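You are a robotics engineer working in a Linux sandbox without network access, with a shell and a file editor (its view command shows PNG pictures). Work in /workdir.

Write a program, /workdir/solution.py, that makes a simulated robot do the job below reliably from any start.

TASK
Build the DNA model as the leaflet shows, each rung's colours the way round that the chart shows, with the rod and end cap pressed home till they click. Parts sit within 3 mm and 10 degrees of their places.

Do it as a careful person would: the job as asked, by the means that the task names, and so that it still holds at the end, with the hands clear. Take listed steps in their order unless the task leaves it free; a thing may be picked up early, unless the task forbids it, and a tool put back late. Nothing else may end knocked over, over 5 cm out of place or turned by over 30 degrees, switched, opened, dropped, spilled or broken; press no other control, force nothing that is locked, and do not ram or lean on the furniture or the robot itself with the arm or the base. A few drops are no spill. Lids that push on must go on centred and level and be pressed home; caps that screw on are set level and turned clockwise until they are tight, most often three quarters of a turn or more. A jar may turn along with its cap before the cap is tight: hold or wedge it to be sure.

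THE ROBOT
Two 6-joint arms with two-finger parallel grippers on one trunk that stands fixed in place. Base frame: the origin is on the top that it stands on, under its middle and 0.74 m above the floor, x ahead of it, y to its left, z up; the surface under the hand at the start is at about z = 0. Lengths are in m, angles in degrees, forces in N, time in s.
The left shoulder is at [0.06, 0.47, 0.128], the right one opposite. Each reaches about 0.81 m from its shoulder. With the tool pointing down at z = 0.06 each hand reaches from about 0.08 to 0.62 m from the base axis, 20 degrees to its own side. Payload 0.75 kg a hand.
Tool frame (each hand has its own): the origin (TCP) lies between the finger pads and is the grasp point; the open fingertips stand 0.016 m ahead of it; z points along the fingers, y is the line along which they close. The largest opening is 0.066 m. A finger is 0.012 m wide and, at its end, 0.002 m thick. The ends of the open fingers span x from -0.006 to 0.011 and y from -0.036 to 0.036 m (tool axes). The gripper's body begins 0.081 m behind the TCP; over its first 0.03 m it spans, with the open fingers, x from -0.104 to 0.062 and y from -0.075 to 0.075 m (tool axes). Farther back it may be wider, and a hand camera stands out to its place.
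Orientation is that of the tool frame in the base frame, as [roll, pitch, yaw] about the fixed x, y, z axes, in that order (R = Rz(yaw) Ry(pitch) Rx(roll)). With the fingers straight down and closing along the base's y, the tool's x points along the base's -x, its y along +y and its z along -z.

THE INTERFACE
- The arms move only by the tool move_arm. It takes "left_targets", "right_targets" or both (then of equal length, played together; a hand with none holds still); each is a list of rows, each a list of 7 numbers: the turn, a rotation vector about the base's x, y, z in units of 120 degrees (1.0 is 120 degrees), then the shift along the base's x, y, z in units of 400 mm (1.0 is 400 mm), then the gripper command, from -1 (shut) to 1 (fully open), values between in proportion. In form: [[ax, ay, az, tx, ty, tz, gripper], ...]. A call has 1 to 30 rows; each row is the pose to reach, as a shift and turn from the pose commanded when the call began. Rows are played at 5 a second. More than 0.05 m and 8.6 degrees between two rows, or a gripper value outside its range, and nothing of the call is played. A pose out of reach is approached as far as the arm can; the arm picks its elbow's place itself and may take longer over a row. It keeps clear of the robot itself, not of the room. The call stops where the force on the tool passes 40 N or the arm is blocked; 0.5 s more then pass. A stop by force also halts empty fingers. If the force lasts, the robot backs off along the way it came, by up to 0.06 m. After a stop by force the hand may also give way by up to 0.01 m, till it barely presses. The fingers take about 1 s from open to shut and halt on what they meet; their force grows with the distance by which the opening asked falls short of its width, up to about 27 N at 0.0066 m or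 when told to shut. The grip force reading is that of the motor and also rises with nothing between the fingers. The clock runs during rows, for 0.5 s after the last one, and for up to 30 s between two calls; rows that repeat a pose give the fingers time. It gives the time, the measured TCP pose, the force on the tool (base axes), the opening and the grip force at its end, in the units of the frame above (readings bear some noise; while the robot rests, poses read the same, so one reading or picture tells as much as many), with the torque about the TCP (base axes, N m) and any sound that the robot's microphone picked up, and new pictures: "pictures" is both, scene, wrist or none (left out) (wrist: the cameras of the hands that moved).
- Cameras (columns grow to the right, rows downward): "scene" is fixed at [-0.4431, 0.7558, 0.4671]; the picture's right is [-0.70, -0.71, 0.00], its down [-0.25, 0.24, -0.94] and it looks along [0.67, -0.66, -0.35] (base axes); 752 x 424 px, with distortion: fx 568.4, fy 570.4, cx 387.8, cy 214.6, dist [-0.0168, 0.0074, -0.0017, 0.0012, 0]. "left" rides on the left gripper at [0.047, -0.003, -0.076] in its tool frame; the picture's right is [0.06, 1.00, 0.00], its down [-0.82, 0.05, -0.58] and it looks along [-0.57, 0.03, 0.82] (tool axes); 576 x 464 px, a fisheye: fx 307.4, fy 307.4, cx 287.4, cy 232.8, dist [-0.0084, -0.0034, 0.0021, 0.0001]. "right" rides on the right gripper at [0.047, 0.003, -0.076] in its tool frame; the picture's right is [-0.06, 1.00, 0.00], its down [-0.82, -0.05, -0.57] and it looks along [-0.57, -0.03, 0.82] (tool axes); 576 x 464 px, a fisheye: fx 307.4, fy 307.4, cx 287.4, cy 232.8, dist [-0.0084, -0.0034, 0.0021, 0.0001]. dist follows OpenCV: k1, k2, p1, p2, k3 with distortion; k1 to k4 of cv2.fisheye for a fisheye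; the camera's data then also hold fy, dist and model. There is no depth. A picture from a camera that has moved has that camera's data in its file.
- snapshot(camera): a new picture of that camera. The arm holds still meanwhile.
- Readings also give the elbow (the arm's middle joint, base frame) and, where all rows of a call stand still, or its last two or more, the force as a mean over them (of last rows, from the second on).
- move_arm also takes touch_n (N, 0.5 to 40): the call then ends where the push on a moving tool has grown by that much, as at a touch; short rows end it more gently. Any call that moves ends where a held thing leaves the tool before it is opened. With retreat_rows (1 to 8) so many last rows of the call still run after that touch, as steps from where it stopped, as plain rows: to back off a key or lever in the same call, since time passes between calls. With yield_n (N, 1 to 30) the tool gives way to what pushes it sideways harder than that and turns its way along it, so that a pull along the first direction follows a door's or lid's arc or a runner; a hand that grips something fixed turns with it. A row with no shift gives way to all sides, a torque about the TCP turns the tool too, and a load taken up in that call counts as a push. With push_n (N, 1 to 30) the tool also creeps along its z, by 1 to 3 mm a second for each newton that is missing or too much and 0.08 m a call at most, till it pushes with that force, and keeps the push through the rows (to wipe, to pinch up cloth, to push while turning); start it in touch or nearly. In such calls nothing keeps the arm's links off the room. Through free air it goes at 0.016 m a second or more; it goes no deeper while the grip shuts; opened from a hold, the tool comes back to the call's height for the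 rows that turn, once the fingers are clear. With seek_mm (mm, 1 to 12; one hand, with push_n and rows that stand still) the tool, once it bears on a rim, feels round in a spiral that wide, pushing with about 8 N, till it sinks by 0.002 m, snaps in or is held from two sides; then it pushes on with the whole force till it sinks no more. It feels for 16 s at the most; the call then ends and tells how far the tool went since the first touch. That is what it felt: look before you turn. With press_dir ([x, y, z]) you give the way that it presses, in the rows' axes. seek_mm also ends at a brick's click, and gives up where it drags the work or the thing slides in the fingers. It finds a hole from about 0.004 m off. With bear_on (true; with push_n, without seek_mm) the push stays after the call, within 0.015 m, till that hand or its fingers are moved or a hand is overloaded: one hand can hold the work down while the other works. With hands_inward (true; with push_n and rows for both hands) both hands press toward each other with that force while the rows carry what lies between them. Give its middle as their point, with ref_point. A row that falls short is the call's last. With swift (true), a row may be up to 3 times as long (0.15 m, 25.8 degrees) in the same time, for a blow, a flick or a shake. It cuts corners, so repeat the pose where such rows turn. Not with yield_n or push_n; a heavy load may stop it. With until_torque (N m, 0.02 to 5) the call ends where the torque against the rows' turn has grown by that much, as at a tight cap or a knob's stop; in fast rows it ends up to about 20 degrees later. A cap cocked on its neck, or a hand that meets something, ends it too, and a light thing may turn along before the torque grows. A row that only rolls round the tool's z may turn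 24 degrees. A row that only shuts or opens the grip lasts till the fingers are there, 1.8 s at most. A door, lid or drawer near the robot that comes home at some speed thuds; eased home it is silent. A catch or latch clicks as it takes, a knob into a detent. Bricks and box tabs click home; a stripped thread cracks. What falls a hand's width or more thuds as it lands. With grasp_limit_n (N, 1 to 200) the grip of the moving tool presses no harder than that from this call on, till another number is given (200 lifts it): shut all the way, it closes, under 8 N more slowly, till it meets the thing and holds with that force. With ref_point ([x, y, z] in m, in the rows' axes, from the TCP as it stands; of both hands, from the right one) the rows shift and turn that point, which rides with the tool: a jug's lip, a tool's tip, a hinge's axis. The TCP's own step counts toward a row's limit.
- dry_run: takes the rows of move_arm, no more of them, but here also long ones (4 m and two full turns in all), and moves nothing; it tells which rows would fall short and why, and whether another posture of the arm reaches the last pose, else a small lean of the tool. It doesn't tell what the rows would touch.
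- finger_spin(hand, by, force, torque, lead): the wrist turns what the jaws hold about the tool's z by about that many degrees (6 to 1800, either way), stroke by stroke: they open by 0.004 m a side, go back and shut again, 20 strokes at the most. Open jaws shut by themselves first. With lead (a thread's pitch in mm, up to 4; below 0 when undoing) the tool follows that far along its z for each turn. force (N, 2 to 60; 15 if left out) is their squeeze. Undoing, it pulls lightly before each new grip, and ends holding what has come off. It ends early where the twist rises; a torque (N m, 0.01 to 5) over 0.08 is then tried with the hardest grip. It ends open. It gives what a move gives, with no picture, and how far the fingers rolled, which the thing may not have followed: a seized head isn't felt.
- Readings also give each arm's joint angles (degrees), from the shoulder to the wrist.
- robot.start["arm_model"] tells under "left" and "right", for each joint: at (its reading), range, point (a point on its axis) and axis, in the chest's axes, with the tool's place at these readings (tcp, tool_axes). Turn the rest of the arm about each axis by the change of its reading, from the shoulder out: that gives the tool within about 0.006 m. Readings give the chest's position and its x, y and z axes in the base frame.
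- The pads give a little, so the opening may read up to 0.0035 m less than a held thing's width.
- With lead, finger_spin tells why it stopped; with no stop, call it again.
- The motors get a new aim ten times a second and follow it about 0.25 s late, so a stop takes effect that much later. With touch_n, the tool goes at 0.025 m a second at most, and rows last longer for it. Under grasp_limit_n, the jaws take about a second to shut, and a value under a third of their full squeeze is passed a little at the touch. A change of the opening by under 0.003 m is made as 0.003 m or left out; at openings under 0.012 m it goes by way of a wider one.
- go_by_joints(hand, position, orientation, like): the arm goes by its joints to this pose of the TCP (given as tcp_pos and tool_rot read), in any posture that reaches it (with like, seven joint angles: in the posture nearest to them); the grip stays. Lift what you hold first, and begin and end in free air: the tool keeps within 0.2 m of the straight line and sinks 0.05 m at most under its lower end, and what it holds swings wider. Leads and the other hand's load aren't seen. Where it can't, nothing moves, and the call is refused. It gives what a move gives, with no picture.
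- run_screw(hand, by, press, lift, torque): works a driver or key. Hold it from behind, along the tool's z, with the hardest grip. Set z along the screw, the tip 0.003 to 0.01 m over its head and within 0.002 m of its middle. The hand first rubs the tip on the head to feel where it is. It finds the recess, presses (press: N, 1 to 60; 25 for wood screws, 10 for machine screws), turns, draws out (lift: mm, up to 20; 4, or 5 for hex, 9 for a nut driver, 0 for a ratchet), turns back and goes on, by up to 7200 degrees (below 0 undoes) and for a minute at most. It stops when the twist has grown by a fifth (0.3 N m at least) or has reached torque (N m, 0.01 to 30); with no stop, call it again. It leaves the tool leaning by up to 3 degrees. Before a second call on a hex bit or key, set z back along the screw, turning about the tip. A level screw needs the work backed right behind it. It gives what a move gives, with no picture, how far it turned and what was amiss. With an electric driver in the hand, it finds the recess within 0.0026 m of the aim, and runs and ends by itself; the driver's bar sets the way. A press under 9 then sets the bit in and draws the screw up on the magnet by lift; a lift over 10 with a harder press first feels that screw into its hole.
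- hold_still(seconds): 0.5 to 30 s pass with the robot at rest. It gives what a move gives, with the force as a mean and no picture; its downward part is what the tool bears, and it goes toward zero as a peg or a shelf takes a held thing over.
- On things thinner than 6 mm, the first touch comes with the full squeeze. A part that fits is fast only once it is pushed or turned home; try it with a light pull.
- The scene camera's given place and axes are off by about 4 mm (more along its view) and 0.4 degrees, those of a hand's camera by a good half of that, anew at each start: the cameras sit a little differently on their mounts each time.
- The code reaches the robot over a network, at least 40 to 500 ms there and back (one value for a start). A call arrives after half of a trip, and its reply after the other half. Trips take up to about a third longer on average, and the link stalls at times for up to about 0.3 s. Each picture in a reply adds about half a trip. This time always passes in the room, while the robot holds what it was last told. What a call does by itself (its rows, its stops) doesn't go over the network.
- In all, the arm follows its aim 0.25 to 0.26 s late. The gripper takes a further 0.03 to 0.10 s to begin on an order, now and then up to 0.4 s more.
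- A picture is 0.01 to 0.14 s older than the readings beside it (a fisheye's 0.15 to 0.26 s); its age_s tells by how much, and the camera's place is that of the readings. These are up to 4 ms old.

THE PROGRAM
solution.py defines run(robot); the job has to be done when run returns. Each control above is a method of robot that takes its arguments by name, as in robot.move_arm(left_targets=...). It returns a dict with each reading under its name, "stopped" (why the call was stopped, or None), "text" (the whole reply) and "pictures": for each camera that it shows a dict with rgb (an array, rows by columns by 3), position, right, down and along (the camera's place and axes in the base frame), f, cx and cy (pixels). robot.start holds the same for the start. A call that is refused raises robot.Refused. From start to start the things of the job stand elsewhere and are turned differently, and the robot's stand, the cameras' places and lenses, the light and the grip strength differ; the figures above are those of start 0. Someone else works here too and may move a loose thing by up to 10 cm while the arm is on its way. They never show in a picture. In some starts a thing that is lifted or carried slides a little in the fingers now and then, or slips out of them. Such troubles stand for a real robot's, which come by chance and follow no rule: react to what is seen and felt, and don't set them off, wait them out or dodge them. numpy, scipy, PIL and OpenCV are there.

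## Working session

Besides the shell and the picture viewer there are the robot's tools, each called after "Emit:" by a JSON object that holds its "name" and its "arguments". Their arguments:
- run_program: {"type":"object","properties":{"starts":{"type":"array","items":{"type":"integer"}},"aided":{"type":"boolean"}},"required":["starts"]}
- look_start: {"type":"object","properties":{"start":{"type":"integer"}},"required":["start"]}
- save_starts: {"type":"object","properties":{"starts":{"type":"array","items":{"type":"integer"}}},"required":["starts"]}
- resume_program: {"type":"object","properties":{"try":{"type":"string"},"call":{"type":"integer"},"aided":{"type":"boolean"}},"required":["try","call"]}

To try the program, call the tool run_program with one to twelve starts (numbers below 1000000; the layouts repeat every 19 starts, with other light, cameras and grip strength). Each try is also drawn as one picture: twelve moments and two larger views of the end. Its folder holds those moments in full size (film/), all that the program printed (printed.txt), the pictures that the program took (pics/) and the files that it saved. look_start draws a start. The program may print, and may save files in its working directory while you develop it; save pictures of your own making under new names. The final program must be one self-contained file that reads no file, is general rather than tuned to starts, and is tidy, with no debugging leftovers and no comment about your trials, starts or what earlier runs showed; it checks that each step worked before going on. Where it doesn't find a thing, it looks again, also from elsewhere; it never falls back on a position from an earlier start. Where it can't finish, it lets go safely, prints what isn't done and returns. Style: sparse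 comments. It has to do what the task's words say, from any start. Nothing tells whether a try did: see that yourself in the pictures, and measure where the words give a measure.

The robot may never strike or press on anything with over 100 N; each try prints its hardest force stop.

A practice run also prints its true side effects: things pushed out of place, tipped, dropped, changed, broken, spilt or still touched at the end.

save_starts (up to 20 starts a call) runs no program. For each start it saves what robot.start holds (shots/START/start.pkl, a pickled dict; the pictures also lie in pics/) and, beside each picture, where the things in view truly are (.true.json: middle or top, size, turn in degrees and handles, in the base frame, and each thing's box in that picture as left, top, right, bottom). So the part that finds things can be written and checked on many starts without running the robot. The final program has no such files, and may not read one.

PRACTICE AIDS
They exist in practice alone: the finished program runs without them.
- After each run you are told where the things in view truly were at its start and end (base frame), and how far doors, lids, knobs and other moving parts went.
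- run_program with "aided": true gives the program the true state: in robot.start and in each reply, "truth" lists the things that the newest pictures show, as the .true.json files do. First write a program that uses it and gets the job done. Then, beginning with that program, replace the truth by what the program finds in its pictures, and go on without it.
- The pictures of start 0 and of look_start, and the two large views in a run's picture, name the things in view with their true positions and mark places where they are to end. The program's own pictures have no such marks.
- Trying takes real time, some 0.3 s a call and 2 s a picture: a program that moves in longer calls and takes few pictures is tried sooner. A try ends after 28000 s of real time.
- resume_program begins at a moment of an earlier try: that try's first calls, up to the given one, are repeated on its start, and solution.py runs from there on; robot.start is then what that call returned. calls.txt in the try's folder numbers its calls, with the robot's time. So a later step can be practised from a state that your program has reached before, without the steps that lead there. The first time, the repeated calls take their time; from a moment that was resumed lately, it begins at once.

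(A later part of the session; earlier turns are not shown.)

```bash
cd /workdir; cat src/c_vision.py
```

```text
# ---------------------------------------------------------------- pictures

# Corners of one finger's hull, y from its inner face.
FINGER = np.array([(s * x, y, z) for s in (1, -1) for x, y, z in (
    (5.3, 0, 16), (5.3, 2, 16), (23, 20, -34), (29, 1, -52), (31, 20, -56), (24, 2, -90), (24, 20, -90))]) * MM
FINGER[:, 0] += 2.6 * MM
CIRCLE = np.array([(np.cos(a), np.sin(a), 0) for a in np.arange(16) * np.pi / 8])


def picture_pose(picture):
    u, _, v = np.linalg.svd(np.array([picture['right'], picture['down'], picture['along']]).T)
    return pose(u @ v, picture['position'])


class View:
    """A hand camera's picture with its place."""

    def __init__(self, picture, geometry, opening):
        self.geometry, self.opening = geometry, opening
        self.q = ik(geometry.side, picture_pose(picture) @ inv(geometry.nominal))
        self.play = np.zeros(6)
        self.focal = np.array([picture['f'], picture['fy']])
        self.centre, self.lens = np.array([picture['cx'], picture['cy']]), np.array(picture['dist'])
        self.rgb = picture['rgb'].astype(np.float32)
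        self.linear = (self.rgb / 255) ** 2.2
        self.prepare()

    def prepare(self):
        self.T = self.geometry.camera(self.q) @ twist(self.play)
        self.free = self.open_area()
        self.table = self.table_colour()
        self.masks = self.colour_masks()

    @property
    def eye(self):
        return self.T[:3, 3]

    def stretch(self, t):
        return np.polyval(np.r_[self.lens[3::-1], 1], t * t)

    def pixel(self, Q):
        r = np.maximum(norm(Q[..., :2]), 1e-12)
        t = np.arctan2(r, Q[..., 2])
        return self.centre + self.focal * Q[..., :2] * (t * self.stretch(t) / r)[..., None]

    def project(self, P):
        return self.pixel(move(inv(self.T), P))

    def ray(self, uv):
        x = (np.asarray(uv, float) - self.centre) / self.focal
        t = r = np.maximum(norm(x), 1e-9)
        for _ in range(3):
            t = r / self.stretch(t)
        return np.concatenate([x * (np.sin(t) / r)[..., None], np.cos(t)[..., None]], -1) @ self.T[:3, :3].T

    def on_level(self, uv, z):
        d = self.ray(uv)
        return self.eye + d * ((z - self.eye[2]) / np.minimum(d[..., 2], -1e-3))[..., None]

    @staticmethod
    def sample(image, uv):
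        grid = np.asarray(uv, np.float32).reshape(-1, uv.shape[-2], 2)
        return cv2.remap(image, grid, None, cv2.INTER_LINEAR).reshape(uv.shape[:-1] + image.shape[2:])

    def shows(self, P):
        return self.sample(self.free, self.project(P)) > .99

    def open_area(self):
        """The part of the picture that the fingers leave free."""
        rows, cols = np.indices(self.rgb.shape[:2])
        fingers = np.zeros(rows.shape, np.uint8)
        f = np.linspace(0, 1, 12)[:, None, None, None]
        for s in (1, -1):
            Q = move(inv(self.geometry.mount()), (FINGER + (0, self.opening / 2, 0)) * (1, s, 1))
            uv = self.pixel(Q[:, None] * f + Q * (1 - f)).reshape(-1, 2)
            cv2.fillConvexPoly(fingers, cv2.convexHull(np.round(uv).astype(np.int32)), 1)
        free = (fingers == 0) & (np.hypot(cols - self.centre[0], rows - self.centre[1]) < 328) & (rows < 440)
        return cv2.erode(free.astype(np.float32), np.ones((7, 7)), borderValue=0)

    def table_colour(self):
        uv = np.mgrid[4:self.rgb.shape[1]:8, 4:self.rgb.shape[0]:8].reshape(2, -1).T
        uv = uv[self.free[uv[:, 1], uv[:, 0]] > 0]
        P, colours = self.on_level(uv, 0), self.rgb[uv[:, 1], uv[:, 0]]
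        inside = (np.abs(P[:, 0] - .24) < .19) & (np.abs(P[:, 1]) < .55)
        colours = colours[inside] if inside.sum() > 60 else colours
        return np.median(colours[colours[:, 1] >= np.percentile(colours[:, 1], 40)], 0)

    def colour_masks(self):
        soft = cv2.GaussianBlur(self.rgb, (0, 0), .8) / (self.table * np.float32([.97, 1, 1.12]))
        h, s, v = cv2.split(cv2.cvtColor(soft, cv2.COLOR_RGB2HSV))
        found = dict(red=(s > .28) & ((h < 12) | (h > 340)), green=(s > .2) & (h > 105) & (h < 160),
                     blue=(s > .28) & (h > 213) & (h < 245), yellow=(s > .42) & (h > 39) & (h < 60),
                     foot=(s > .14) & (h > 185) & (h < 213) & (v < .85), dark=(v < .58) & (s < .22),
                     orange=(s > .36) & (h > 13) & (h < 28), wood=(s > .3) & (h > 26) & (h < 38),
                     bare=(s > .08) & (s < .26) & (h > 36) & (h < 62) & (v > .55))
        return {name: mask.astype(np.uint8) * (self.free > 0) for name, mask in found.items()}

    def share(self, colour, P):
        """How many of the points in sight have a colour; None where most are out of sight."""
        seen = self.shows(P)
        return self.sample(self.masks[colour], self.project(P))[seen].mean() if seen.mean() > .6 else None

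    def blobs(self, colour, z, least, most):
        """Whole patches of a colour within a range of areas (square mm): outline at height z and middle pixel."""
        inner = cv2.erode(self.free, np.ones((3, 3)))
        for contour in cv2.findContours(self.masks[colour], cv2.RETR_EXTERNAL, cv2.CHAIN_APPROX_NONE)[0]:
            uv, moments = contour[:, 0], cv2.moments(cv2.convexHull(contour))
            if moments['m00'] > 25 and inner[uv[:, 1], uv[:, 0]].mean() > .9:
                rim = self.on_level(uv, z)[:, :2].astype(np.float32)
                if least < cv2.contourArea(cv2.convexHull(rim)) / MM ** 2 < most:
                    yield rim, np.array([moments['m10'], moments['m01']]) / moments['m00']

    def spot(self):
        """Loose parts on the table, roughly placed, each with points of it and their pixels."""
        found = []
        for kind, other in PAIRS.items():
            ends = [[uv for _, uv in self.blobs(c, 9 * MM, 230, 1300)] for c in (kind, other)]
            for pair in (np.array([u, v]) for u in ends[0] for v in ends[1]):
                A, B = self.on_level(pair, 9 * MM)
                T = pose(rz(np.arctan2(*(A - B)[1::-1])), (A + B) / 2 * (1, 1, 0))
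                if 46 * MM < norm(A - B) < 66 * MM and self.has_beads(T, norm(A - B) / (56 * MM)):
                    found.append((Thing(kind, T), np.array([(28, 0, 9), (-28, 0, 9)]) * MM, pair))
        for kind, colour, z, least, most in (('spacer', 'dark', 8, 500, 1250), ('cap', 'orange', 11, 330, 1150)):
            for rim, uv in self.blobs(colour, z * MM, least, most):
                p, (width, length) = self.on_level(uv, z * MM), np.sort(cv2.minAreaRect(rim)[1])
                solid = cv2.contourArea(rim) > .85 * cv2.contourArea(cv2.convexHull(rim))
                alone = (self.share('bare', p + CIRCLE * (length / 2 + 6 * MM)) or 0) > .5
                if solid and alone and width > 20 * MM and length < 1.8 * width:
                    found.append((Thing(kind, shift(*p[:2])), np.array([(0, 0, z * MM)]), uv[None]))
        return [f for f in found if -.1 < f[0].p[0] < .62 and abs(f[0].p[1]) < .65]

    def has_beads(self, T, scale):
        """Tells a real rung from a printed one or a chance pair by its hole and dark beads."""
        beads = (move(T, np.array([s * 47.5 * scale, s * 15.5 * scale, 16]) * MM + 3 * MM * CIRCLE) for s in (1, -1))
        shares = [share for share in (self.share('dark', bead) for bead in beads) if share is not None]
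        return min(shares, default=0) > .25 and (self.share('dark', move(T, (0, 0, .014) + .004 * CIRCLE)) or 0) > .1

    def lacks(self, thing):
        """Whether a loose part's place is in plain sight and the part is not there."""
        marks = {'spacer': [('dark', 0)], 'cap': [('orange', 0)]}.get(thing.kind) or [(thing.kind, 28), (PAIRS[thing.kind], -28)]
        spots = [(colour, move(thing.T, np.array([x, 0, 11]) * MM + 6 * MM * CIRCLE)) for colour, x in marks]
        return any((self.share('bare', P) or 0) > .6 for _, P in spots)

    def edges(self, thing, scene, reach):
        """Matches a thing's outline: its points, their normals and pixels in the picture, weights, number sought."""
        P, ways = outline(thing.shape, move(inv(thing.T), self.eye))
        W = move(thing.T, P)
        uv = self.project(W)
        t = unit(self.project(move(thing.T, P + 1e-4 * ways)) - uv)
        n = t[:, ::-1] * (1, -1)
        rays = self.ray(uv + np.array([0, 1.2, -1.2, 2.8, -2.8])[:, None, None] * n).reshape(-1, 3)
        depth, colour = cast(scene, self.eye, rays)
        colour = colour.reshape(5, -1, 3)
        step = (colour[1] - colour[2]) * self.table
        size = norm(step)
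        good = (depth[:len(P)] > norm(W - self.eye) - 1.2 * MM) & (size > .07 * norm(self.table)) & self.shows(W)
        good &= norm(colour[1] - colour[3]) + norm(colour[2] - colour[4]) < .05
        P, uv, t, n, step, size = (a[good] for a in (P, uv, t, n, step, size))
        if not len(P):
            return P, n, uv, size, 0

        def profile(image, s):
            across = uv[:, None] + n[:, None] * s[..., None]
            return sum(self.sample(image, across + k * t[:, None]) for k in (-1, 0, 1)) / 3

        s = np.arange(-reach - 1.5, reach + 1.6, .5)
        values = profile(self.rgb, s)
        slope, s = values[:, 4:] - values[:, :-4], s[2:-2]
        g = np.einsum('nsc,nc->ns', slope, unit(step))
        g *= np.clip(g / (norm(slope) + 1e-6), 0, 1) ** 2
        peaks = (g[:, 1:-1] >= g[:, :-2]) & (g[:, 1:-1] >= g[:, 2:])
        score = np.minimum(g[:, 1:-1], .6 * size[:, None]) * (1 - .5 * (s[1:-1] / reach) ** 2) * peaks
        best = score.argmax(1) + 1
        a, b, c = (g[np.arange(len(P)), best + k] for k in (-1, 0, 1))
        offset = s[best] + np.clip(.25 * (a - c) / np.minimum(a - 2 * b + c, -1e-6), -.5, .5)
        # Blur acts on light, not on pixel values: the edge lies where the light is halfway.
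        light = profile(self.linear, offset[:, None] + np.linspace(-2.5, 2.5, 11))
        light -= light[:, :2].mean(1, keepdims=True)
        span = light[:, -2:].mean(1)
        risen = np.einsum('nsc,nc->n', light[:, 1:-1], span) / 9 / (norm(span) ** 2 + 1e-9)
        offset += np.clip((.5 - risen) * 4.5, -1, 1)
        found = uv + n * offset[:, None]
        good = (score.max(1) > 0) & (b > np.maximum(.15 * size, 3)) & (self.sample(self.free, found) > .5)
        return P[good], n[good], found[good], np.clip(b / 25, .3, 1)[good], len(P)

    def misfit(self, T, P, n, found):
        """Pixel errors of points on a thing at T, and their slopes for a small motion in the camera's frame."""
        Q = move(inv(self.T) @ T, P)
        uv = self.pixel(Q)
        g = ((self.pixel(Q + 1e-6 * np.eye(3)[:, None]) - uv) * n).sum(-1).T / 1e-6
        return ((uv - found) * n).sum(1), np.c_[g, np.cross(Q, g)]


def carry_over(T):
    """Turns a small motion in a thing's frame into one in the frame that T is given in."""
    R = T[:3, :3]
    return np.block([[R, np.cross(T[:3, 3], R.T).T], [np.zeros((3, 3)), R]])


def put(group, T):
    """Moves things as one body so that the first comes to T."""
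    motion = T @ np.linalg.inv(group[0].T)
    for thing in group:
        thing.T = motion @ thing.T


def fit(views, group, scene, spread, reaches=(10, 7, 4, 2.5, 2), frame=None):
    """Moves things as one body onto their outlines. Gives the share of edges that match, and their number."""
    lead, scene = group[0], [t for t in scene if t not in group] + group
    start = frame = lead.T if frame is None else frame
    within = inv(frame) @ lead.T
    prior = np.diag((spread * np.r_[[1] * 5, .001 if lead.kind in ROUND else 1]) ** -2)
    for reach in reaches:
        links = [(v, t, *v.edges(t, scene, reach)) for v in views for t in group if t.kind != 'rod' or t is lead]
        for _ in range(4):
            H, b, matched = prior.copy(), prior @ untwist(inv(start) @ frame), 0
            for view, thing, P, n, found, weight, _ in links:
                r, J = view.misfit(thing.T, P, n, found)
                J = J @ carry_over(inv(view.T) @ frame)
                weight = weight / (1 + (r / (.2 * reach + .3)) ** 2)
                H, b = H + J.T @ (J * weight[:, None]), b + J.T @ (weight * r)
                matched += int((np.abs(r) < 1.2).sum())
            frame = frame @ twist(-np.linalg.solve(H, b))
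            put(group, frame @ within)
    return matched / max(sum(link[-1] for link in links), 1), matched


def find_teeth(view, spacer, scene):
    """Turns the spacer to where its two teeth show. Tells whether they show clearly."""
    P = np.dstack([*np.mgrid[-13:13.1:.4, -13:13.1:.4], np.full((66, 66), 16)]) * MM
    ring, P = np.abs(norm(P[..., :2]) - 9.7 * MM) < 3.1 * MM, move(spacer.T, P)
    rays = unit(P - view.eye).reshape(-1, 3)
    ring &= cast([t for t in scene if t is not spacer], view.eye, rays)[0].reshape(ring.shape) > norm(P - view.eye)

    def detail(image):
        soft = [cv2.GaussianBlur(image * ring, (0, 0), s) / (cv2.GaussianBlur(ring * 1., (0, 0), s) + 1e-9) for s in (1, 6)]
        return unit((soft[0] - soft[1])[ring])

    seen = detail(np.log(view.sample(view.rgb, view.project(P)).mean(2) + 5.))
    model, angles, scores = Thing('spacer', spacer.T), np.arange(-90, 90, 2) * DEG, []
    model.shape = model.shape[:1] + TEETH
    for a in angles:
        model.T = spacer.T @ turn(a + TEETH_TURN)
        scores.append(seen @ detail(cast([model], view.eye, rays)[1][:, 1].reshape(ring.shape)))
    k = np.argmax(scores)
    clear = scores[k] > np.roll(scores, -k)[12:-11].max() + .12
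    print('   teeth', round(angles[k] / DEG), round(scores[k], 2), round(np.roll(scores, -k)[12:-11].max(), 2)) #dbg
    if clear:
        spacer.T = spacer.T @ turn(angles[k])
    return clear


def find_top(view, top, scene):
    """How far the rod's upper end is from a point, by contrast of any kind along its outline; None if unseen."""
    Z, a = np.array([0, 0, 1]), np.arctan2(*(view.eye - top)[1::-1])
    ring, drop = CIRCLE @ rz(a).T, np.linspace(4, 44, 12)[:, None] * MM * Z
    flanks = [rz(a + s * np.arccos(5 * MM / norm((view.eye - top)[:2])))[:, 0] * 5 * MM - drop for s in (1, -1)]
    P = top + np.vstack([2.95 * MM * ring, 5 * MM * ring[4:13] - 2.2 * MM * Z, *flanks])
    ways = np.vstack([np.cross(ring, Z), np.cross(ring[4:13], Z), [Z] * 24])
    weight = view.shows(P) * (cast(scene, view.eye, unit(P - view.eye))[0] > norm(P - view.eye))
    weight = weight * np.repeat((1, 1.5, .7), (16, 9, 24))
    t = unit(view.project(P + 1e-4 * ways) - view.project(P))
    offsets = np.mgrid[-7:7.1:.25, -7:7.1:.25, :1].reshape(3, -1).T * MM
    uv, soft = view.project(P + offsets[:, None]), cv2.GaussianBlur(view.rgb, (0, 0), .6)
    across, along = (norm(view.sample(soft, uv + d) - view.sample(soft, uv - d)) for d in (t[:, ::-1] * (1, -1), t))
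    edge = np.maximum(across - along, 0)
    score = edge / (edge + .07 * norm(view.table)) @ weight / max(weight.sum(), 25)
    score = cv2.GaussianBlur(score.reshape(57, 57), (0, 0), 1).ravel()
    best = offsets[score.argmax()]
    rival = score[norm(offsets - best) > 2 * MM].max()
    print('   top', (best / MM)[:2], round(score.max(), 2), round(rival, 2), (weight > 0).sum()) #dbg
    return best if score.max() > max(.25, 1.25 * rival) else None
```

```bash
cd /workdir; cat src/d_calib.py src/e_room.py
```

```text
# ---------------------------------------------------------------- self-calibration

PLAY = np.r_[[.3 * MM] * 3, [.08 * DEG] * 3]


def adjust(links, softness, steps=3):
    """Fits the arms' geometry and the things' places on the table to matched points in many views."""
    views, things = (list(dict.fromkeys(link[k] for link in links)) for k in (0, 1))
    geometries = list(dict.fromkeys(view.geometry for view in views))
    sizes = [16] * len(geometries) + [6] * len(views) + [3] * len(things)
    slots = dict(zip(geometries + views + things, np.split(np.arange(sum(sizes)), np.cumsum(sizes))))
    prior = np.concatenate([g.spread for g in geometries] + [PLAY] * len(views) + [(.1, .1, 1)] * len(things)) ** -2
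    for _ in range(steps):
        state = np.concatenate([g.x - g.guess for g in geometries] + [v.play for v in views] + [np.zeros(3 * len(things))])
        H, b = np.diag(prior), prior * state
        slopes = {}
        for view in views:
            C = view.geometry.camera(view.q)
            slopes[view] = np.array([untwist(inv(view.geometry.camera(view.q, d)) @ C) for d in np.eye(16) * 1e-5]).T / 1e-5
        for view, thing, P, n, found, weight in links:
            r, J = view.misfit(thing.T, P, n, found)
            J = np.c_[J @ slopes[view], -J, J @ carry_over(inv(view.T) @ thing.T)[:, (0, 1, 5)]]
            weight = weight / (1 + (r / softness) ** 2)
            at = np.r_[slots[view.geometry], slots[view], slots[thing]]
            H[np.ix_(at, at)] += J.T @ (J * weight[:, None])
            b[at] += J.T @ (weight * r)
        x = -np.linalg.solve(H, b)
        for geometry in geometries:
            geometry.x = geometry.x + x[slots[geometry]]
        for view in views:
            view.play = view.play + x[slots[view]]
            view.T = view.geometry.camera(view.q) @ twist(view.play)
        for thing in things:
            dx, dy, da = x[slots[thing]]
            thing.T = thing.T @ pose(rz(da), (dx, dy, 0))


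def alike(a, b, distance, angle=15 * DEG):
    """Whether two sightings may be one thing."""
    turned = abs(wrap(yaw(a.T) - yaw(b.T), 2 * np.pi if a.kind in PAIRS else np.pi))
    return a.kind == b.kind and norm(a.p - b.p) < distance and (turned < angle or a.kind in ('spacer', 'cap'))


def pair_up(new, known, motions, distance):
    """Of several motions takes the one that lays most new things on known ones, and gives those pairs."""
    best, best_score = {}, 0
    for M, cost in motions:
        pairs, score = {}, -cost
        for thing in new:
            moved = Thing(thing.kind, M @ thing.T)
            near = [k for k in known if alike(moved, k, distance)]
            if near:
                pairs[thing] = min(near, key=lambda k: norm(k.p - moved.p))
                score += 1 - .5 * norm(pairs[thing].p - moved.p) / distance
        if score > best_score:
            best, best_score = pairs, score
    return best


def chart_one_side(views):
    """Strings one arm's views together by the things that they share."""
    things, links = [], []
    for view in views:
        view.prepare()
        sightings = view.spot()
        new = [s[0] for s in sightings]
        steps = [k.p - t.p for t in new for k in things if alike(t, k, .05)] + [np.zeros(3)]
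        pairs = pair_up(new, things, [(shift(*d), norm(d) / .07) for d in steps], .022)
        for thing, P, uv in sightings:
            if thing not in pairs:
                things.append(thing)
            weight = np.full(2 * len(P), .3 if thing.kind in PAIRS else .03)
            links.append((view, pairs.get(thing, thing), P.repeat(2, 0), np.tile(np.eye(2), (len(P), 1)), uv.repeat(2, 0), weight))
        for softness in (20, 4) if links else ():
            adjust(links, softness, 2)
    return links


def find_mount(views):
    """Places a camera on its hand by the corners of the open fingertips."""
    view, geometry = views[0], views[0].geometry
    light = np.max([v.linear[..., 1] / (v.table[1] / 255) ** 2.2 for v in views], 0)
    tips = move(inv(geometry.nominal), [(8 * MM, s * view.opening / 2, 16 * MM) for s in (-1, 1)])
    corners = []
    for s, guess in zip((-1, 1), view.pixel(tips)):
        grid = guess + np.mgrid[-24:24:.25, -24:24:.25].transpose(1, 2, 0)
        patch = view.sample(light, grid)
        dark = grid[patch < np.percentile(patch, (3, 60)).mean()]
        reach = dark @ (-s * .6, -.8)
        corners.append(dark[reach > reach.max() - .3].mean(0))
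    x = np.zeros(3)
    for _ in range(4):
        error = (view.pixel(tips - x) - corners).ravel()
        slope = np.array([(view.pixel(tips - x - d) - corners).ravel() - error for d in np.eye(3) * 1e-5]).T / 1e-5
        x -= np.linalg.lstsq(slope, error, rcond=None)[0]
    if np.abs(error).max() < 1.5 and norm(x) < 12 * MM:
        geometry.guess[10:13] = geometry.x[10:13] = x
        geometry.spread[10:13] = .5 * MM


def calibrate_roughly(views):
    """Finds both arms' geometry from where the parts appear in the survey pictures. Gives the parts."""
    left, right = (chart_one_side([v for v in views if v.geometry.side == side]) for side in SIDES)
    if not left or not right:
        raise Trouble('no parts in sight')

    def swing(side, a):
        return shift(*shoulder(side)) @ turn(a) @ shift(*-shoulder(side))

    angles = np.arange(-6, 6.1, 1.5) * DEG
    motions = [(swing('left', -a) @ swing('right', b), np.hypot(a, b) * 5) for a in angles for b in angles]
    pairs = pair_up(*(list(dict.fromkeys(link[1] for link in links)) for links in (right, left)), motions, .02)
    links = left + [(view, pairs.get(thing, thing), *rest) for view, thing, *rest in right]
    for softness in (40, 10, 3):
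        adjust(links, softness)
    things = []
    for _, thing, *_ in links:
        if not any(alike(thing, other, .02) for other in things):
            things.append(thing)
    for view in views:
        view.prepare()
    return things


def calibrate_finely(views, things):
    for reach in (5, 3, 2):
        links = []
        for view in views:
            for thing in things:
                if thing.kind in (*PAIRS, 'foot') and norm(thing.p - view.eye) < .48 and view.shows(move(thing.T, SPAN)).any():
                    *match, sought = view.edges(thing, things, reach)
                    r = view.misfit(thing.T, *match[:3])[0]
                    if (np.abs(r) < .6 * reach).sum() > max(.5 * sought, 12):
                        links.append((view, thing, *match[:3], match[3] * min(1, 30 / len(r)) ** .5))
        adjust(links, .15 * reach + .3)
    print('calibration', len(links), np.median(np.abs(np.concatenate([l[0].misfit(l[1].T, *l[2:5])[0] for l in links])))) #dbg


SPAN = np.array([(-40, 0, 10), (0, 0, 10), (40, 0, 10)]) * MM


# ---------------------------------------------------------------- the map of the table

CELL, CORNER, CELLS = 4 * MM, np.array([-.3, -.8]), (300, 400)
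GRID = np.dstack([*(np.indices(CELLS) * CELL + CORNER[:, None, None]), np.zeros(CELLS)])

# How far a fit may shift and turn a thing from where it is expected, in its own axes.
UNSURE = np.r_[10 * MM, 10 * MM, .3 * MM, .1 * DEG, .1 * DEG, 10 * DEG]
STANDING = np.r_[10 * MM, 10 * MM, 1 * MM, .1 * DEG, .1 * DEG, 10 * DEG]


def cell(P):
    index = np.clip(np.rint((P[..., :2] - CORNER) / CELL).astype(int), 0, np.array(CELLS) - 1)
    return index[..., 0], index[..., 1]


def disc(radius):
    return cv2.getStructuringElement(cv2.MORPH_ELLIPSE, (2 * round(radius / CELL) + 1,) * 2)


def mosaic(views, colour, z):
    """Seen from above: how often each cell shows a colour at height z, and whether it was in sight."""
    total, weight = np.zeros(CELLS), np.zeros(CELLS)
    for view in views:
        P = GRID + (0, 0, z)
        uv = view.project(P)
        w = unit(view.eye - P)[..., 2] ** 8
        total += w * view.sample(view.masks[colour], uv)
        weight += w * view.sample(view.free, uv)
    return total / (weight + 1e-9), weight > .01


def relief(things):
    heights, tops = np.zeros(CELLS, np.float32), []
    for thing in things:
        for form, size, _ in thing.shape:
            if form == 'box':
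                P = size.reshape(2, 3)[np.array(list(np.ndindex(2, 2, 2))), range(3)]
            elif form == 'ball':
                P = size[:3] + size[3] * (CIRCLE + (0, 0, 1))
            else:
                P = np.vstack([size[0] * CIRCLE + (0, 0, z) for z in size[1:]])
            tops.append(move(thing.T, P))
    for P in sorted(tops, key=lambda P: P[:, 2].max()):
        cv2.fillConvexPoly(heights, cv2.convexHull(np.array(cell(P), np.int32).T[:, ::-1].copy()), float(P[:, 2].max()))
    return heights


def robot_relief():
    """The arms' bases, and the mast that leans back from the origin."""
    x, y = GRID[..., 0], GRID[..., 1]
    bases, mast = np.hypot(x - .06, np.abs(y) - .47), np.hypot(x, y)
    parts = ((bases < .11, .02), (bases < .07, .17), (mast < .053, .045), (mast < .046, .07), (mast < .035, .105),
             ((np.abs(y) < .022) & (x < .02), .1 + 3 * (.02 - x)))
    return np.max([where * height for where, height in parts], 0).astype(np.float32)


class Room:
    """What is known of the table and the things on it."""

    def __init__(self):
        self.things, self.model, self.stored = [], [], []
        self.table, self.fixed = np.ones(CELLS, bool), np.zeros(CELLS, np.float32)

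    def of(self, *kinds):
        return [t for t in self.things if t.kind in kinds and t not in self.model]

    def find_ground(self, views):
        """Finds the bare table, and from it the boards that lean behind it and the wall."""
        x, y = GRID[..., 0], GRID[..., 1]
        share, seen = mosaic(views, 'bare', 0)
        bare = cv2.morphologyEx((share > .5).astype(np.uint8), cv2.MORPH_OPEN, disc(8 * MM))
        bare[(x < .38) & (cv2.dilate(relief(self.things), disc(12 * MM)) > 0)] = 1
        bare = cv2.morphologyEx(bare, cv2.MORPH_CLOSE, disc(40 * MM))
        labels = ndimage.label(bare)[0]
        self.table = ndimage.binary_fill_holes(labels == np.bincount(labels[labels > 0]).argmax())
        edge = ndimage.minimum_filter1d(np.where(~self.table & (x > .38), x, 1).min(0), 7)
        self.fixed = np.clip(1.4 * (x - edge + CELL), 0, .27).astype(np.float32)
        self.fixed[y < np.median(np.where(self.table, y, 0).min(1)[(x[:, 0] > .2) & (x[:, 0] < .45)]) - CELL] = 1
        self.fixed = np.maximum(self.fixed, robot_relief())

    def heights(self, margin, skip=()):
        return cv2.dilate(np.maximum(self.fixed, relief(t for t in self.things if t not in skip)), disc(margin))

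    def locate(self, kind, views):
        """Finds the foot or the holder by its colour, and carries along what stands in it."""
        colour, z, half, group = dict(foot=('foot', 8 * MM, (75 * MM, 55 * MM), self.model),
                                      holder=('wood', 18 * MM, (73 * MM, 28 * MM), self.stored))[kind]
        (own, _), (bare, _) = mosaic(views, colour, z), mosaic(views, 'bare', z)
        own, bare = (own * self.table).astype(np.float32), bare.astype(np.float32)
        offsets, best = np.mgrid[-28:29, -28:29].transpose(1, 2, 0) * CELL, (0, None)
        for a in np.arange(0, 180, 3) * DEG:
            beyond = (np.abs(offsets @ rz(a)[:2, :2]) - half).max(-1)
            inside, around = np.float32(beyond < 0), np.float32((beyond >= 0) & (beyond < 12 * MM))
            score = (cv2.filter2D(own, -1, inside - around) + cv2.filter2D(bare, -1, .3 * around - inside)) / inside.sum()
            if score.max() > best[0]:
                best = score.max(), pose(rz(a), GRID[np.unravel_index(score.argmax(), CELLS)])
        print('locate', kind, round(float(best[0]), 2)) #dbg
        if best[0] < .4:
            return False
        if not group:
            group += [Thing(kind, np.eye(4))] + [Thing(k, T) for k, T in IN_HOLDER.items() if kind == 'holder']
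            self.things += group
        near = sorted(views, key=lambda v: norm(v.eye - best[1][:3, 3]) + 1 - v.shows(move(best[1], SPAN)).mean())[:3]
        trials = []
        for a in (0, np.pi):
            put(group, best[1] @ turn(a))
            trials.append((*fit(near, group, self.things, UNSURE, (8, 5, 3, 2)), group[0].T))
        share, _, T = max(trials, key=lambda trial: trial[0])
        print('  ways', [t[:2] for t in trials]) #dbg
        put(group, pose(rz(yaw(T)), T[:3, 3] * (1, 1, 0)))
        return share > .5

    def refit(self, view, group, spread, least=.5, **how):
        """Fits things that are known roughly; leaves them as they were if the picture does not bear them out."""
        before = group[0].T
        share, count = fit([view], group, self.things, spread, **how)
        show(view, group[0], share, count, before) #dbg
        if share < least or count < 12:
            put(group, before)
        return share >= least and count >= 12

    def hidden(self, view, P):
        return (cast(self.model + self.stored, view.eye, unit(P - view.eye))[0] < norm(P - view.eye)).any()

    def update(self, view):
        """Forgets loose parts that have gone, and notes those that are new or have moved."""
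        self.things = [t for t in self.things if t in self.model or t.kind not in LOOSE or t.p[2] > .01
                       or norm(t.p - view.eye) > .45 or not view.lacks(t)]
        for thing, _, _ in view.spot():
            if not self.table[cell(thing.p)] or norm(thing.p - view.eye) > .48 or self.hidden(view, move(thing.T, SPAN / 3)):
                continue
            if any(alike(thing, known, 5 * MM, 5 * DEG) for known in self.things):
                continue
            same = [t for t in self.of(*LOOSE) if t.p[2] < .01 and norm(t.p - thing.p) < 22 * MM]
            share, count = fit([view], [thing], [t for t in self.things if t not in same], UNSURE, (6, 3, 2))
            if share > .6 and count > 20:
                print('   new' if not same else '   moved', thing.kind, thing.p.round(3), round(share, 2), count, (same[0].p - thing.p).round(3) if same else '') #dbg
                if same and same[0].kind == thing.kind:
                    same[0].T = shift(*thing.p - same[0].p) @ same[0].T if thing.kind in ROUND else thing.T
                else:
                    self.things = [t for t in self.things if t not in same] + [thing]
```

```bash
cd /workdir; cat src/f_arm.py src/g_plan.py
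```

```text
# ---------------------------------------------------------------- the arms

OPEN, DOWN = 66 * MM, (0, 0, -1)
STIFFNESS = np.array([110, 240, 240, 50, 50, 20])


def slack(side, q):
    """How far friction lets each joint trail its command."""
    return np.array([.27, .2 + .085 * abs(gravity(side, q)[1]), .33, .13, .1, .2]) * DEG


def borne(side, q):
    """The commanded pose that holds the joints at q against their own weight."""
    return fk(side, q - np.array([0, .17, .17, .45, .45, 0]) * DEG * gravity(side, q))


def steps(side, a, b, length, angle):
    """Joint angles from a to b, no step longer than given."""
    poses = [fk(side, q) for q in np.linspace(a, b, 7)]
    far, turned = np.max([apart(A, B) for A, B in zip(poses, poses[1:])], 0) * 6
    count = max(far / length, turned / angle, np.abs(b - a).max() / angle / 1.3)
    return list(np.linspace(a, b, int(count) + 2)[1:])


class Arm:
    """Moves one arm in true coordinates, leading each joint by what its friction holds back."""

    def __init__(self, robot, side):
        self.robot, self.side = robot, side
        mount = inv(self.tool_reading(robot.start)) @ picture_pose(robot.start['pictures'][side])
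        self.geometry = Geometry(side, mount)
        self.lead, self.width, self.clicked = np.zeros(6), OPEN, False
        self.held = self.hold = self.pinch = None
        self.note(robot.start)

    def tool_reading(self, reply):
        R = Rotation.from_euler('xyz', reply[self.side + '_tool_rot'], degrees=True).as_matrix()
        return pose(R, reply[self.side + '_tcp_pos'])

    def note(self, reply):
        self.reading, self.opening = ik(self.side, self.tool_reading(reply)), reply[self.side + '_grip_width']
        self.clicked |= any(sound in str(reply.get('heard')) for sound in ('snap', 'click'))
        self.force = reply[self.side + '_wrist_force'] #dbg
        if self.held:
            self.held.T = self.T @ self.hold

    @property
    def q(self):
        return self.geometry.true(self.reading)

    @property
    def T(self):
        return fk(self.side, self.q)

    def command(self, aims, rest=1):
        """Plays joint aims. The lead that is left is kept whole, as the hand may bear on something."""
        last, path = self.reading + self.lead, []
        for aim in aims:
            path += steps(self.side, path[-1] if path else last, aim, 48 * MM, 8.3 * DEG)
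        path += path[-1:] * rest
        while path:
            rows, base = [], borne(self.side, last)
            for last in path[:30]:
                C = borne(self.side, last)
                rows.append([*untwist(C @ inv(base))[3:] / (120 * DEG), *(C - base)[:3, 3] / .4, self.width / OPEN * 2 - 1])
            path = path[30:]
            reply = self.robot.move_arm(**{self.side + '_targets': np.array(rows).tolist()})
            self.note(reply)
            self.lead = last - self.reading
            if reply['stopped'] or any('out of reach' in key for key in reply):
                print(reply['text']) #dbg
                self.lead = np.zeros(6)
                raise Trouble(reply['stopped'] or 'a pose is out of reach')

    def play(self, qs, rest=1, free=True):
        lead, last, aims, before = self.lead, self.reading, [], self.reading
        for q in map(self.geometry.read, qs):
            going, most = np.abs(q - last) > .08 * DEG, slack(self.side, q)
            lead, last = np.where(going, np.sign(q - last) * most, np.clip(lead, -most, most)), np.where(going, q, last)
            aims.append(q + lead)
        self.command(aims, rest)
        if free:
            moved = (self.reading - before) * np.sign(lead) > .25 * DEG
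            self.lead = np.clip(np.where(moved, .6 * lead + .4 * self.lead, self.lead), -most, most)

    def swing(self, q, pace=40 * MM):
        self.play(steps(self.side, self.q, q, pace, 3.3 * pace))

    def glide(self, T, pace=15 * MM, free=True):
        """Moves the tool along a straight line. Gives what is left of the way."""
        start = self.T
        far, turned = apart(start, T)
        count = int(max(far / pace, turned / (3.3 * pace))) + 1
        self.play([ik(self.side, between(start, T, (k + 1) / count)) for k in range(count)], free=free)
        print('   glide', self.side, round(far / MM), ((T - self.T)[:3, 3] / MM).round(1), round(apart(T, self.T)[1] / DEG, 2), np.round(self.force, 1), (self.lead / DEG).round(2)) #dbg
        return (T - self.T)[:3, 3]

    def creep(self, T, way, stages=(11, 7, 3.5, 0)):
        """Comes to a pose in short steps along one way, so that the joints keep turning the same way round."""
        return [self.glide(shift(*-np.array(way) * left * MM) @ T) for left in stages][-1]

    def press(self, point, limit, give):
        """Pushes straight down with a point of the tool, ever harder, till a click or till it has sunk too far."""
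        start, trim = self.T, np.zeros(6)
        for force in np.arange(3, limit + 1, 3):
            sunk = move(start, point)[2] - move(self.T, point)[2]
            if sunk > give:
                break
            q = ik(self.side, shift(z=-sunk) @ start)
            places, axes, T = chain(self.side, q)
            torque = -force * np.cross(axes, move(T, point) - places)[:, 2]
            trim += .7 * (q - self.q)
            friction = np.clip(2 * torque, -1, 1) * slack(self.side, q)
            self.command([self.geometry.read(q) + trim + friction + torque / STIFFNESS])
            print('   press', force, ((move(self.T, point) - move(start, point)) / MM).round(1), (untwist(self.T @ inv(start))[3:] / DEG).round(1), np.round(self.force, 1), 'lead', (self.lead / DEG).round(2), 'tq', torque.round(1), self.clicked) #dbg
            if self.clicked:
                break
        self.command([self.reading])

    def grip(self, width):
        self.width = width
        self.command([self.reading + self.lead], rest=2)

    def take(self, thing, pinch):
        self.held, self.hold, self.pinch = thing, inv(self.T) @ thing.T, pinch

    def has(self, kind):
        return abs(self.opening + MM - WIDTH[kind]) < min(3.5 * MM, .55 * WIDTH[kind])

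    def let_go(self, width):
        self.held = None
        self.grip(width)

    def look(self):
        view = View(self.robot.snapshot(camera=self.side)['pictures'][self.side], self.geometry, self.opening)
        self.lead, self.reading = self.lead + self.reading - view.q, view.q
        if self.held:
            self.held.T = self.T @ self.hold
        return view


# ---------------------------------------------------------------- grips and ways

def surface(*corners):
    axes = [np.linspace(a, b, (b - a) // 13 + 2) for a, b in zip(corners[:3], corners[3:])]
    P = np.stack(np.meshgrid(*axes), -1).reshape(-1, 3)
    return P[((P == P.min(0)) | (P == P.max(0))).any(1)] * MM


PALM = np.vstack([surface(40, -12, -90, 62, 12, -69), surface(-35, -75, -111, 35, 75, -81),
                  surface(-108, -25, -140, -30, 25, -81), surface(-35, -35, -240, 35, 35, -111)])
BLADE = np.array([(2.6 + a * np.interp(z, (-56, -34, 16), (31, 23, 5.3)), b * np.interp(z, (-34, 16), (20, 2)), z)
                  for z in np.linspace(16, -81, 11) for a in (-1, 0, 1) for b in (0, 1)]) * MM
PINCH = np.array([2.6, 0, 9]) * MM
BACK = shift(z=-60 * MM)

# By kind: width between the fingers, their opening on the way in, and how many turns of it are alike.
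WIDTH = dict(red=28 * MM, yellow=28 * MM, spacer=28 * MM, cap=24 * MM, plate=3 * MM, rod=10 * MM)
GAPE = {kind: width + 22 * MM for kind, width in WIDTH.items()}
SYMMETRY = dict(red=1, yellow=1, spacer=2, cap=24, plate=2, rod=24)


class Grip:
    """The tool's pose on a part, and how much is against it."""

    def __init__(self, heading, pitch, x, z, cost, camera_up=True):
        self.T = hand(heading * DEG, pitch * DEG, (x * MM, 0, z * MM), camera_up) @ shift(*-PINCH)
        self.cost = cost * DEG
        self.name = (heading, pitch, x, camera_up) #dbg


def hub_grips(pitches, headings):
    return [Grip(h, pitch, 0, 12.5, cost) for pitch in pitches for h, cost in headings]


# At a pitch of 48 degrees the camera just clears the rod, and the palm just clears the table.
ALONG_BAR = [(end + s * a, cost) for end in (0, 180) for s in (1, -1) for a, cost in ((4, 0), (11, 1), (17, 5))]
ALL_ROUND = [(a, 0) for a in range(0, 180, 12)]
FITTING = dict(red=hub_grips([48], ALONG_BAR), yellow=hub_grips([48], ALONG_BAR), spacer=hub_grips([48], ALL_ROUND),
               cap=[Grip(0, pitch, 0, 15, (90 - pitch) / 5) for pitch in (90, 75, 65, 55, 47)],
               rod=[Grip(0, pitch, 0, z, (44 - pitch) / 2) for pitch, z in ((44, 42), (38, 65), (30, 90))],
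               plate=[Grip(0, pitch, x, 24, abs(90 - pitch) / 10 + abs(x) / 8)
                      for pitch in (125, 108, 90, 75, 60, 48) for x in (0, -16, 16)])
CARRYING = dict(FITTING, red=hub_grips([90, 75, 60, 48], ALONG_BAR), yellow=hub_grips([90, 75, 60, 48], ALONG_BAR),
                spacer=hub_grips([90, 70, 50], ALL_ROUND[::2]))


def raised(T, height):
    return shift(z=height) @ T


def body(side, q, width, cargo=np.zeros((0, 3))):
    """Points of a hand, its forearm and what it carries."""
    places, _, T = chain(side, q)
    finger = BLADE + (0, width / 2, 0)
    forearm = np.linspace(places[2], places[3], 16)[:, None] + 30 * MM * CIRCLE[::4] - (0, 0, 30 * MM)
    return np.vstack([move(T, np.vstack([PALM, finger, finger * (1, -1, 1), cargo])), forearm.reshape(-1, 3)])


def points_of(kind):
    return outline(SHAPES[kind], np.ones(3))[0]


def span(a, b):
    return norm((a - b) * (.5, .5, .4, .15, .2, .1))


class Space:
    """The room that is free above the table, with a tight and a wide margin."""

    def __init__(self, room, skip=()):
        self.tight, self.wide = room.heights(4 * MM, skip), room.heights(16 * MM, skip)

    @staticmethod
    def gap(heights, P):
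        return (P[:, 2] - heights[cell(P)]).min()

    def ease(self, arm, T, width, rise):
        """Room left in the joints to work at a pose, to back off from it and to lift; below 0 where it can't be."""
        poses = [T @ BACK, T] + [raised(T, z) for z in np.linspace(0, rise, int(rise / .09) + 2)[1:]]
        qs, room = [], 15 * DEG
        for P in poses:
            qs.append(ik(arm.side, P))
            room = min(room, leeway(qs[-1] - arm.geometry.x[:6]))
            if room < 0 or T[1, 3] * SIDES[arm.side] < -.22:
                return -1
        if np.abs(np.diff(qs, axis=0)).max() > 50 * DEG:
            return -1
        P = body(arm.side, qs[1], width)
        if min(self.gap(self.tight, P - T[:3, 2] * back) for back in (0, .012, .025, .04, .06)) < 2.5 * MM:
            return -1
        return room if self.gap(self.wide, P) > 0 else room / 2

    def options(self, arms, kind, T, grips, rise=50 * MM):
        """For each arm and grip: its ease, the part's pose and the joint angles, in each of the part's like turns."""
        found = {}
        for a in np.arange(SYMMETRY[kind]) * 2 * np.pi / SYMMETRY[kind]:
            for arm in arms:
                for grip in grips:
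                    tool = T @ turn(a) @ grip.T
                    ease = self.ease(arm, tool, GAPE[kind], rise)
                    if ease > 0:
                        found.setdefault((arm, grip), []).append((ease, T @ turn(a), ik(arm.side, tool)))
        return found

    def route(self, arm, goal):
        """A clear way: up from the start, through the joints and down to the goal. Gives its stations."""
        cargo = move(arm.hold, points_of(arm.held.kind)) if arm.held else np.zeros((0, 3))
        here, there, dice = arm.q, ik(arm.side, goal), np.random.default_rng(0)

        def free(q):
            return self.gap(heights, body(arm.side, q, max(arm.width, arm.opening), cargo)) > margin

        def above(T):
            qs = [ik(arm.side, T)]
            for z in np.arange(.02, .33, .02):
                q = ik(arm.side, raised(T, z))
                if leeway(q - arm.geometry.x[:6]) < -2 * DEG or np.abs(q - qs[-1]).max() > 25 * DEG:
                    break
                qs.append(q)
            return [q for q in qs if free(q)]

        def clear(a, b):
            return all(map(free, np.linspace(a, b, int(span(a, b) / .01) + 3)[1:-1]))

        for heights, margin in ((self.wide, 15 * MM), (self.wide, 5 * MM), (self.tight, 5 * MM)):
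            starts, ends = above(arm.T), above(goal)
            ways = [[a, b] for a in starts for b in ends]
            for k in dice.integers(len(ways), size=400) if ways else ():
                via = np.mean(ways[k], 0) + dice.normal((0, -20, 0, 0, 0, 0), 20) * DEG
                if leeway(via) > 0 and free(via):
                    ways.append([ways[k][0], via, ways[k][1]])
            for way in sorted(ways, key=lambda way: sum(map(span, [here] + way, way + [there])) + .1 * len(way)):
                if all(map(clear, way, way[1:])):
                    return way
            print('   no way with margin', margin, len(starts), len(ends)) #dbg
        raise Trouble('no clear way')

    def ranked(self, arm, poses):
        """Poses in their order, but those last that leave the joints or the hand little room."""
        def room(T):
            q = ik(arm.side, T)
            return min(leeway(q - arm.geometry.x[:6]) / (5 * DEG), self.gap(self.tight, body(arm.side, q, arm.opening)) / .01, 1)

        return sorted(poses, key=lambda T: -room(T))


def join(picks, ends):
    """The best pair of a way to take a part and a way to set it down: merit, arm, grip and the part's two poses."""
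    pairs = [(min(a, b) + .1 * (a + b) - grip.cost - 3 * DEG * norm(qa - qb), arm, grip, A, B)
             for (arm, grip), firsts in picks.items() for a, A, qa in firsts for b, B, qb in ends.get((arm, grip), ())]
    return max(pairs, key=lambda pair: pair[0], default=None)


def lay_bys(room, space, part):
    """Clear spots on the table, the nearest first."""
    clear = cv2.erode(np.uint8(room.table & (space.wide == 0)), disc(16 * MM))[::8, ::8]
    spots = GRID[::8, ::8][clear > 0]
    return spots[np.argsort(norm(spots - part.p) + .5 * np.abs(spots[:, 1]))]


def relay(room, space, part, picks, ends):
    """The best way to lay a part down so that it can be taken again as one of the ends needs."""
    wanted = sorted(ends, key=lambda key: key[1].cost - max(end[0] for end in ends[key]))
    wanted = [key for arm in {key[0] for key in ends} for key in [k for k in wanted if k[0] is arm][:2]]
    points, best = points_of(part.kind), None
    for spot in lay_bys(room, space, part):
        for arm, grip in wanted:
            radial = np.arctan2(*(spot - shoulder(arm.side))[1::-1])
            for heading in radial + np.array([0, 25, -25, 50, -50]) * DEG:
                S = pose(rz(heading - np.arctan2(*grip.T[1::-1, 2])), spot)
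                under = cell(move(S, points))
                if space.wide[under].any() or not room.table[under].all():
                    continue
                again = join(space.options([arm], part.kind, S, [grip]), ends)
                if not again or best and again[0] <= best[0]:
                    continue
                downs = {}
                for carrier, hold in picks:
                    downs.update(space.options([carrier], part.kind, S, [hold]))
                first = join(picks, downs)
                if first and (not best or min(first[0], again[0]) > best[0]):
                    best = (min(first[0], again[0]), *first[1:])
                    if best[0] > 7 * DEG:
                        return best
    return best


def plan(room, arms, kind, place, rise):
    """The next move towards a place: part, arm, grip, the part's poses before and after, and if it is the last."""
    ends = Space(room, [t for t in room.model if t.kind == 'rod']).options(arms, kind, place, FITTING[kind], rise)
    if not ends:
        raise Trouble('its place is out of reach')
    parts = sorted(room.of(kind), key=lambda part: norm(part.p - place[:3, 3]))
    spaces, moves = {part: Space(room, [part]) for part in parts}, []
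    for part in parts:
        way = join(spaces[part].options(arms, kind, part.T, {grip: 0 for _, grip in ends}), ends)
        moves += [(way[0] + 5 * DEG, part, *way[1:], True)] if way else []
    for part in parts if kind in LOOSE else ():
        if any(move[0] > 5 * DEG for move in moves):
            break
        way = relay(room, spaces[part], part, spaces[part].options(arms, kind, part.T, CARRYING[kind]), ends)
        moves += [(way[0], part, *way[1:], False)] if way else []
    if not moves:
        raise Trouble('no way to take it')
    print('  plan', kind, 'ends', round(max(e[0] for v in ends.values() for e in v) / DEG), 'merit', round(max(m[0] for m in moves) / DEG)) #dbg
    return max(moves, key=lambda move: move[0])[1:]
```

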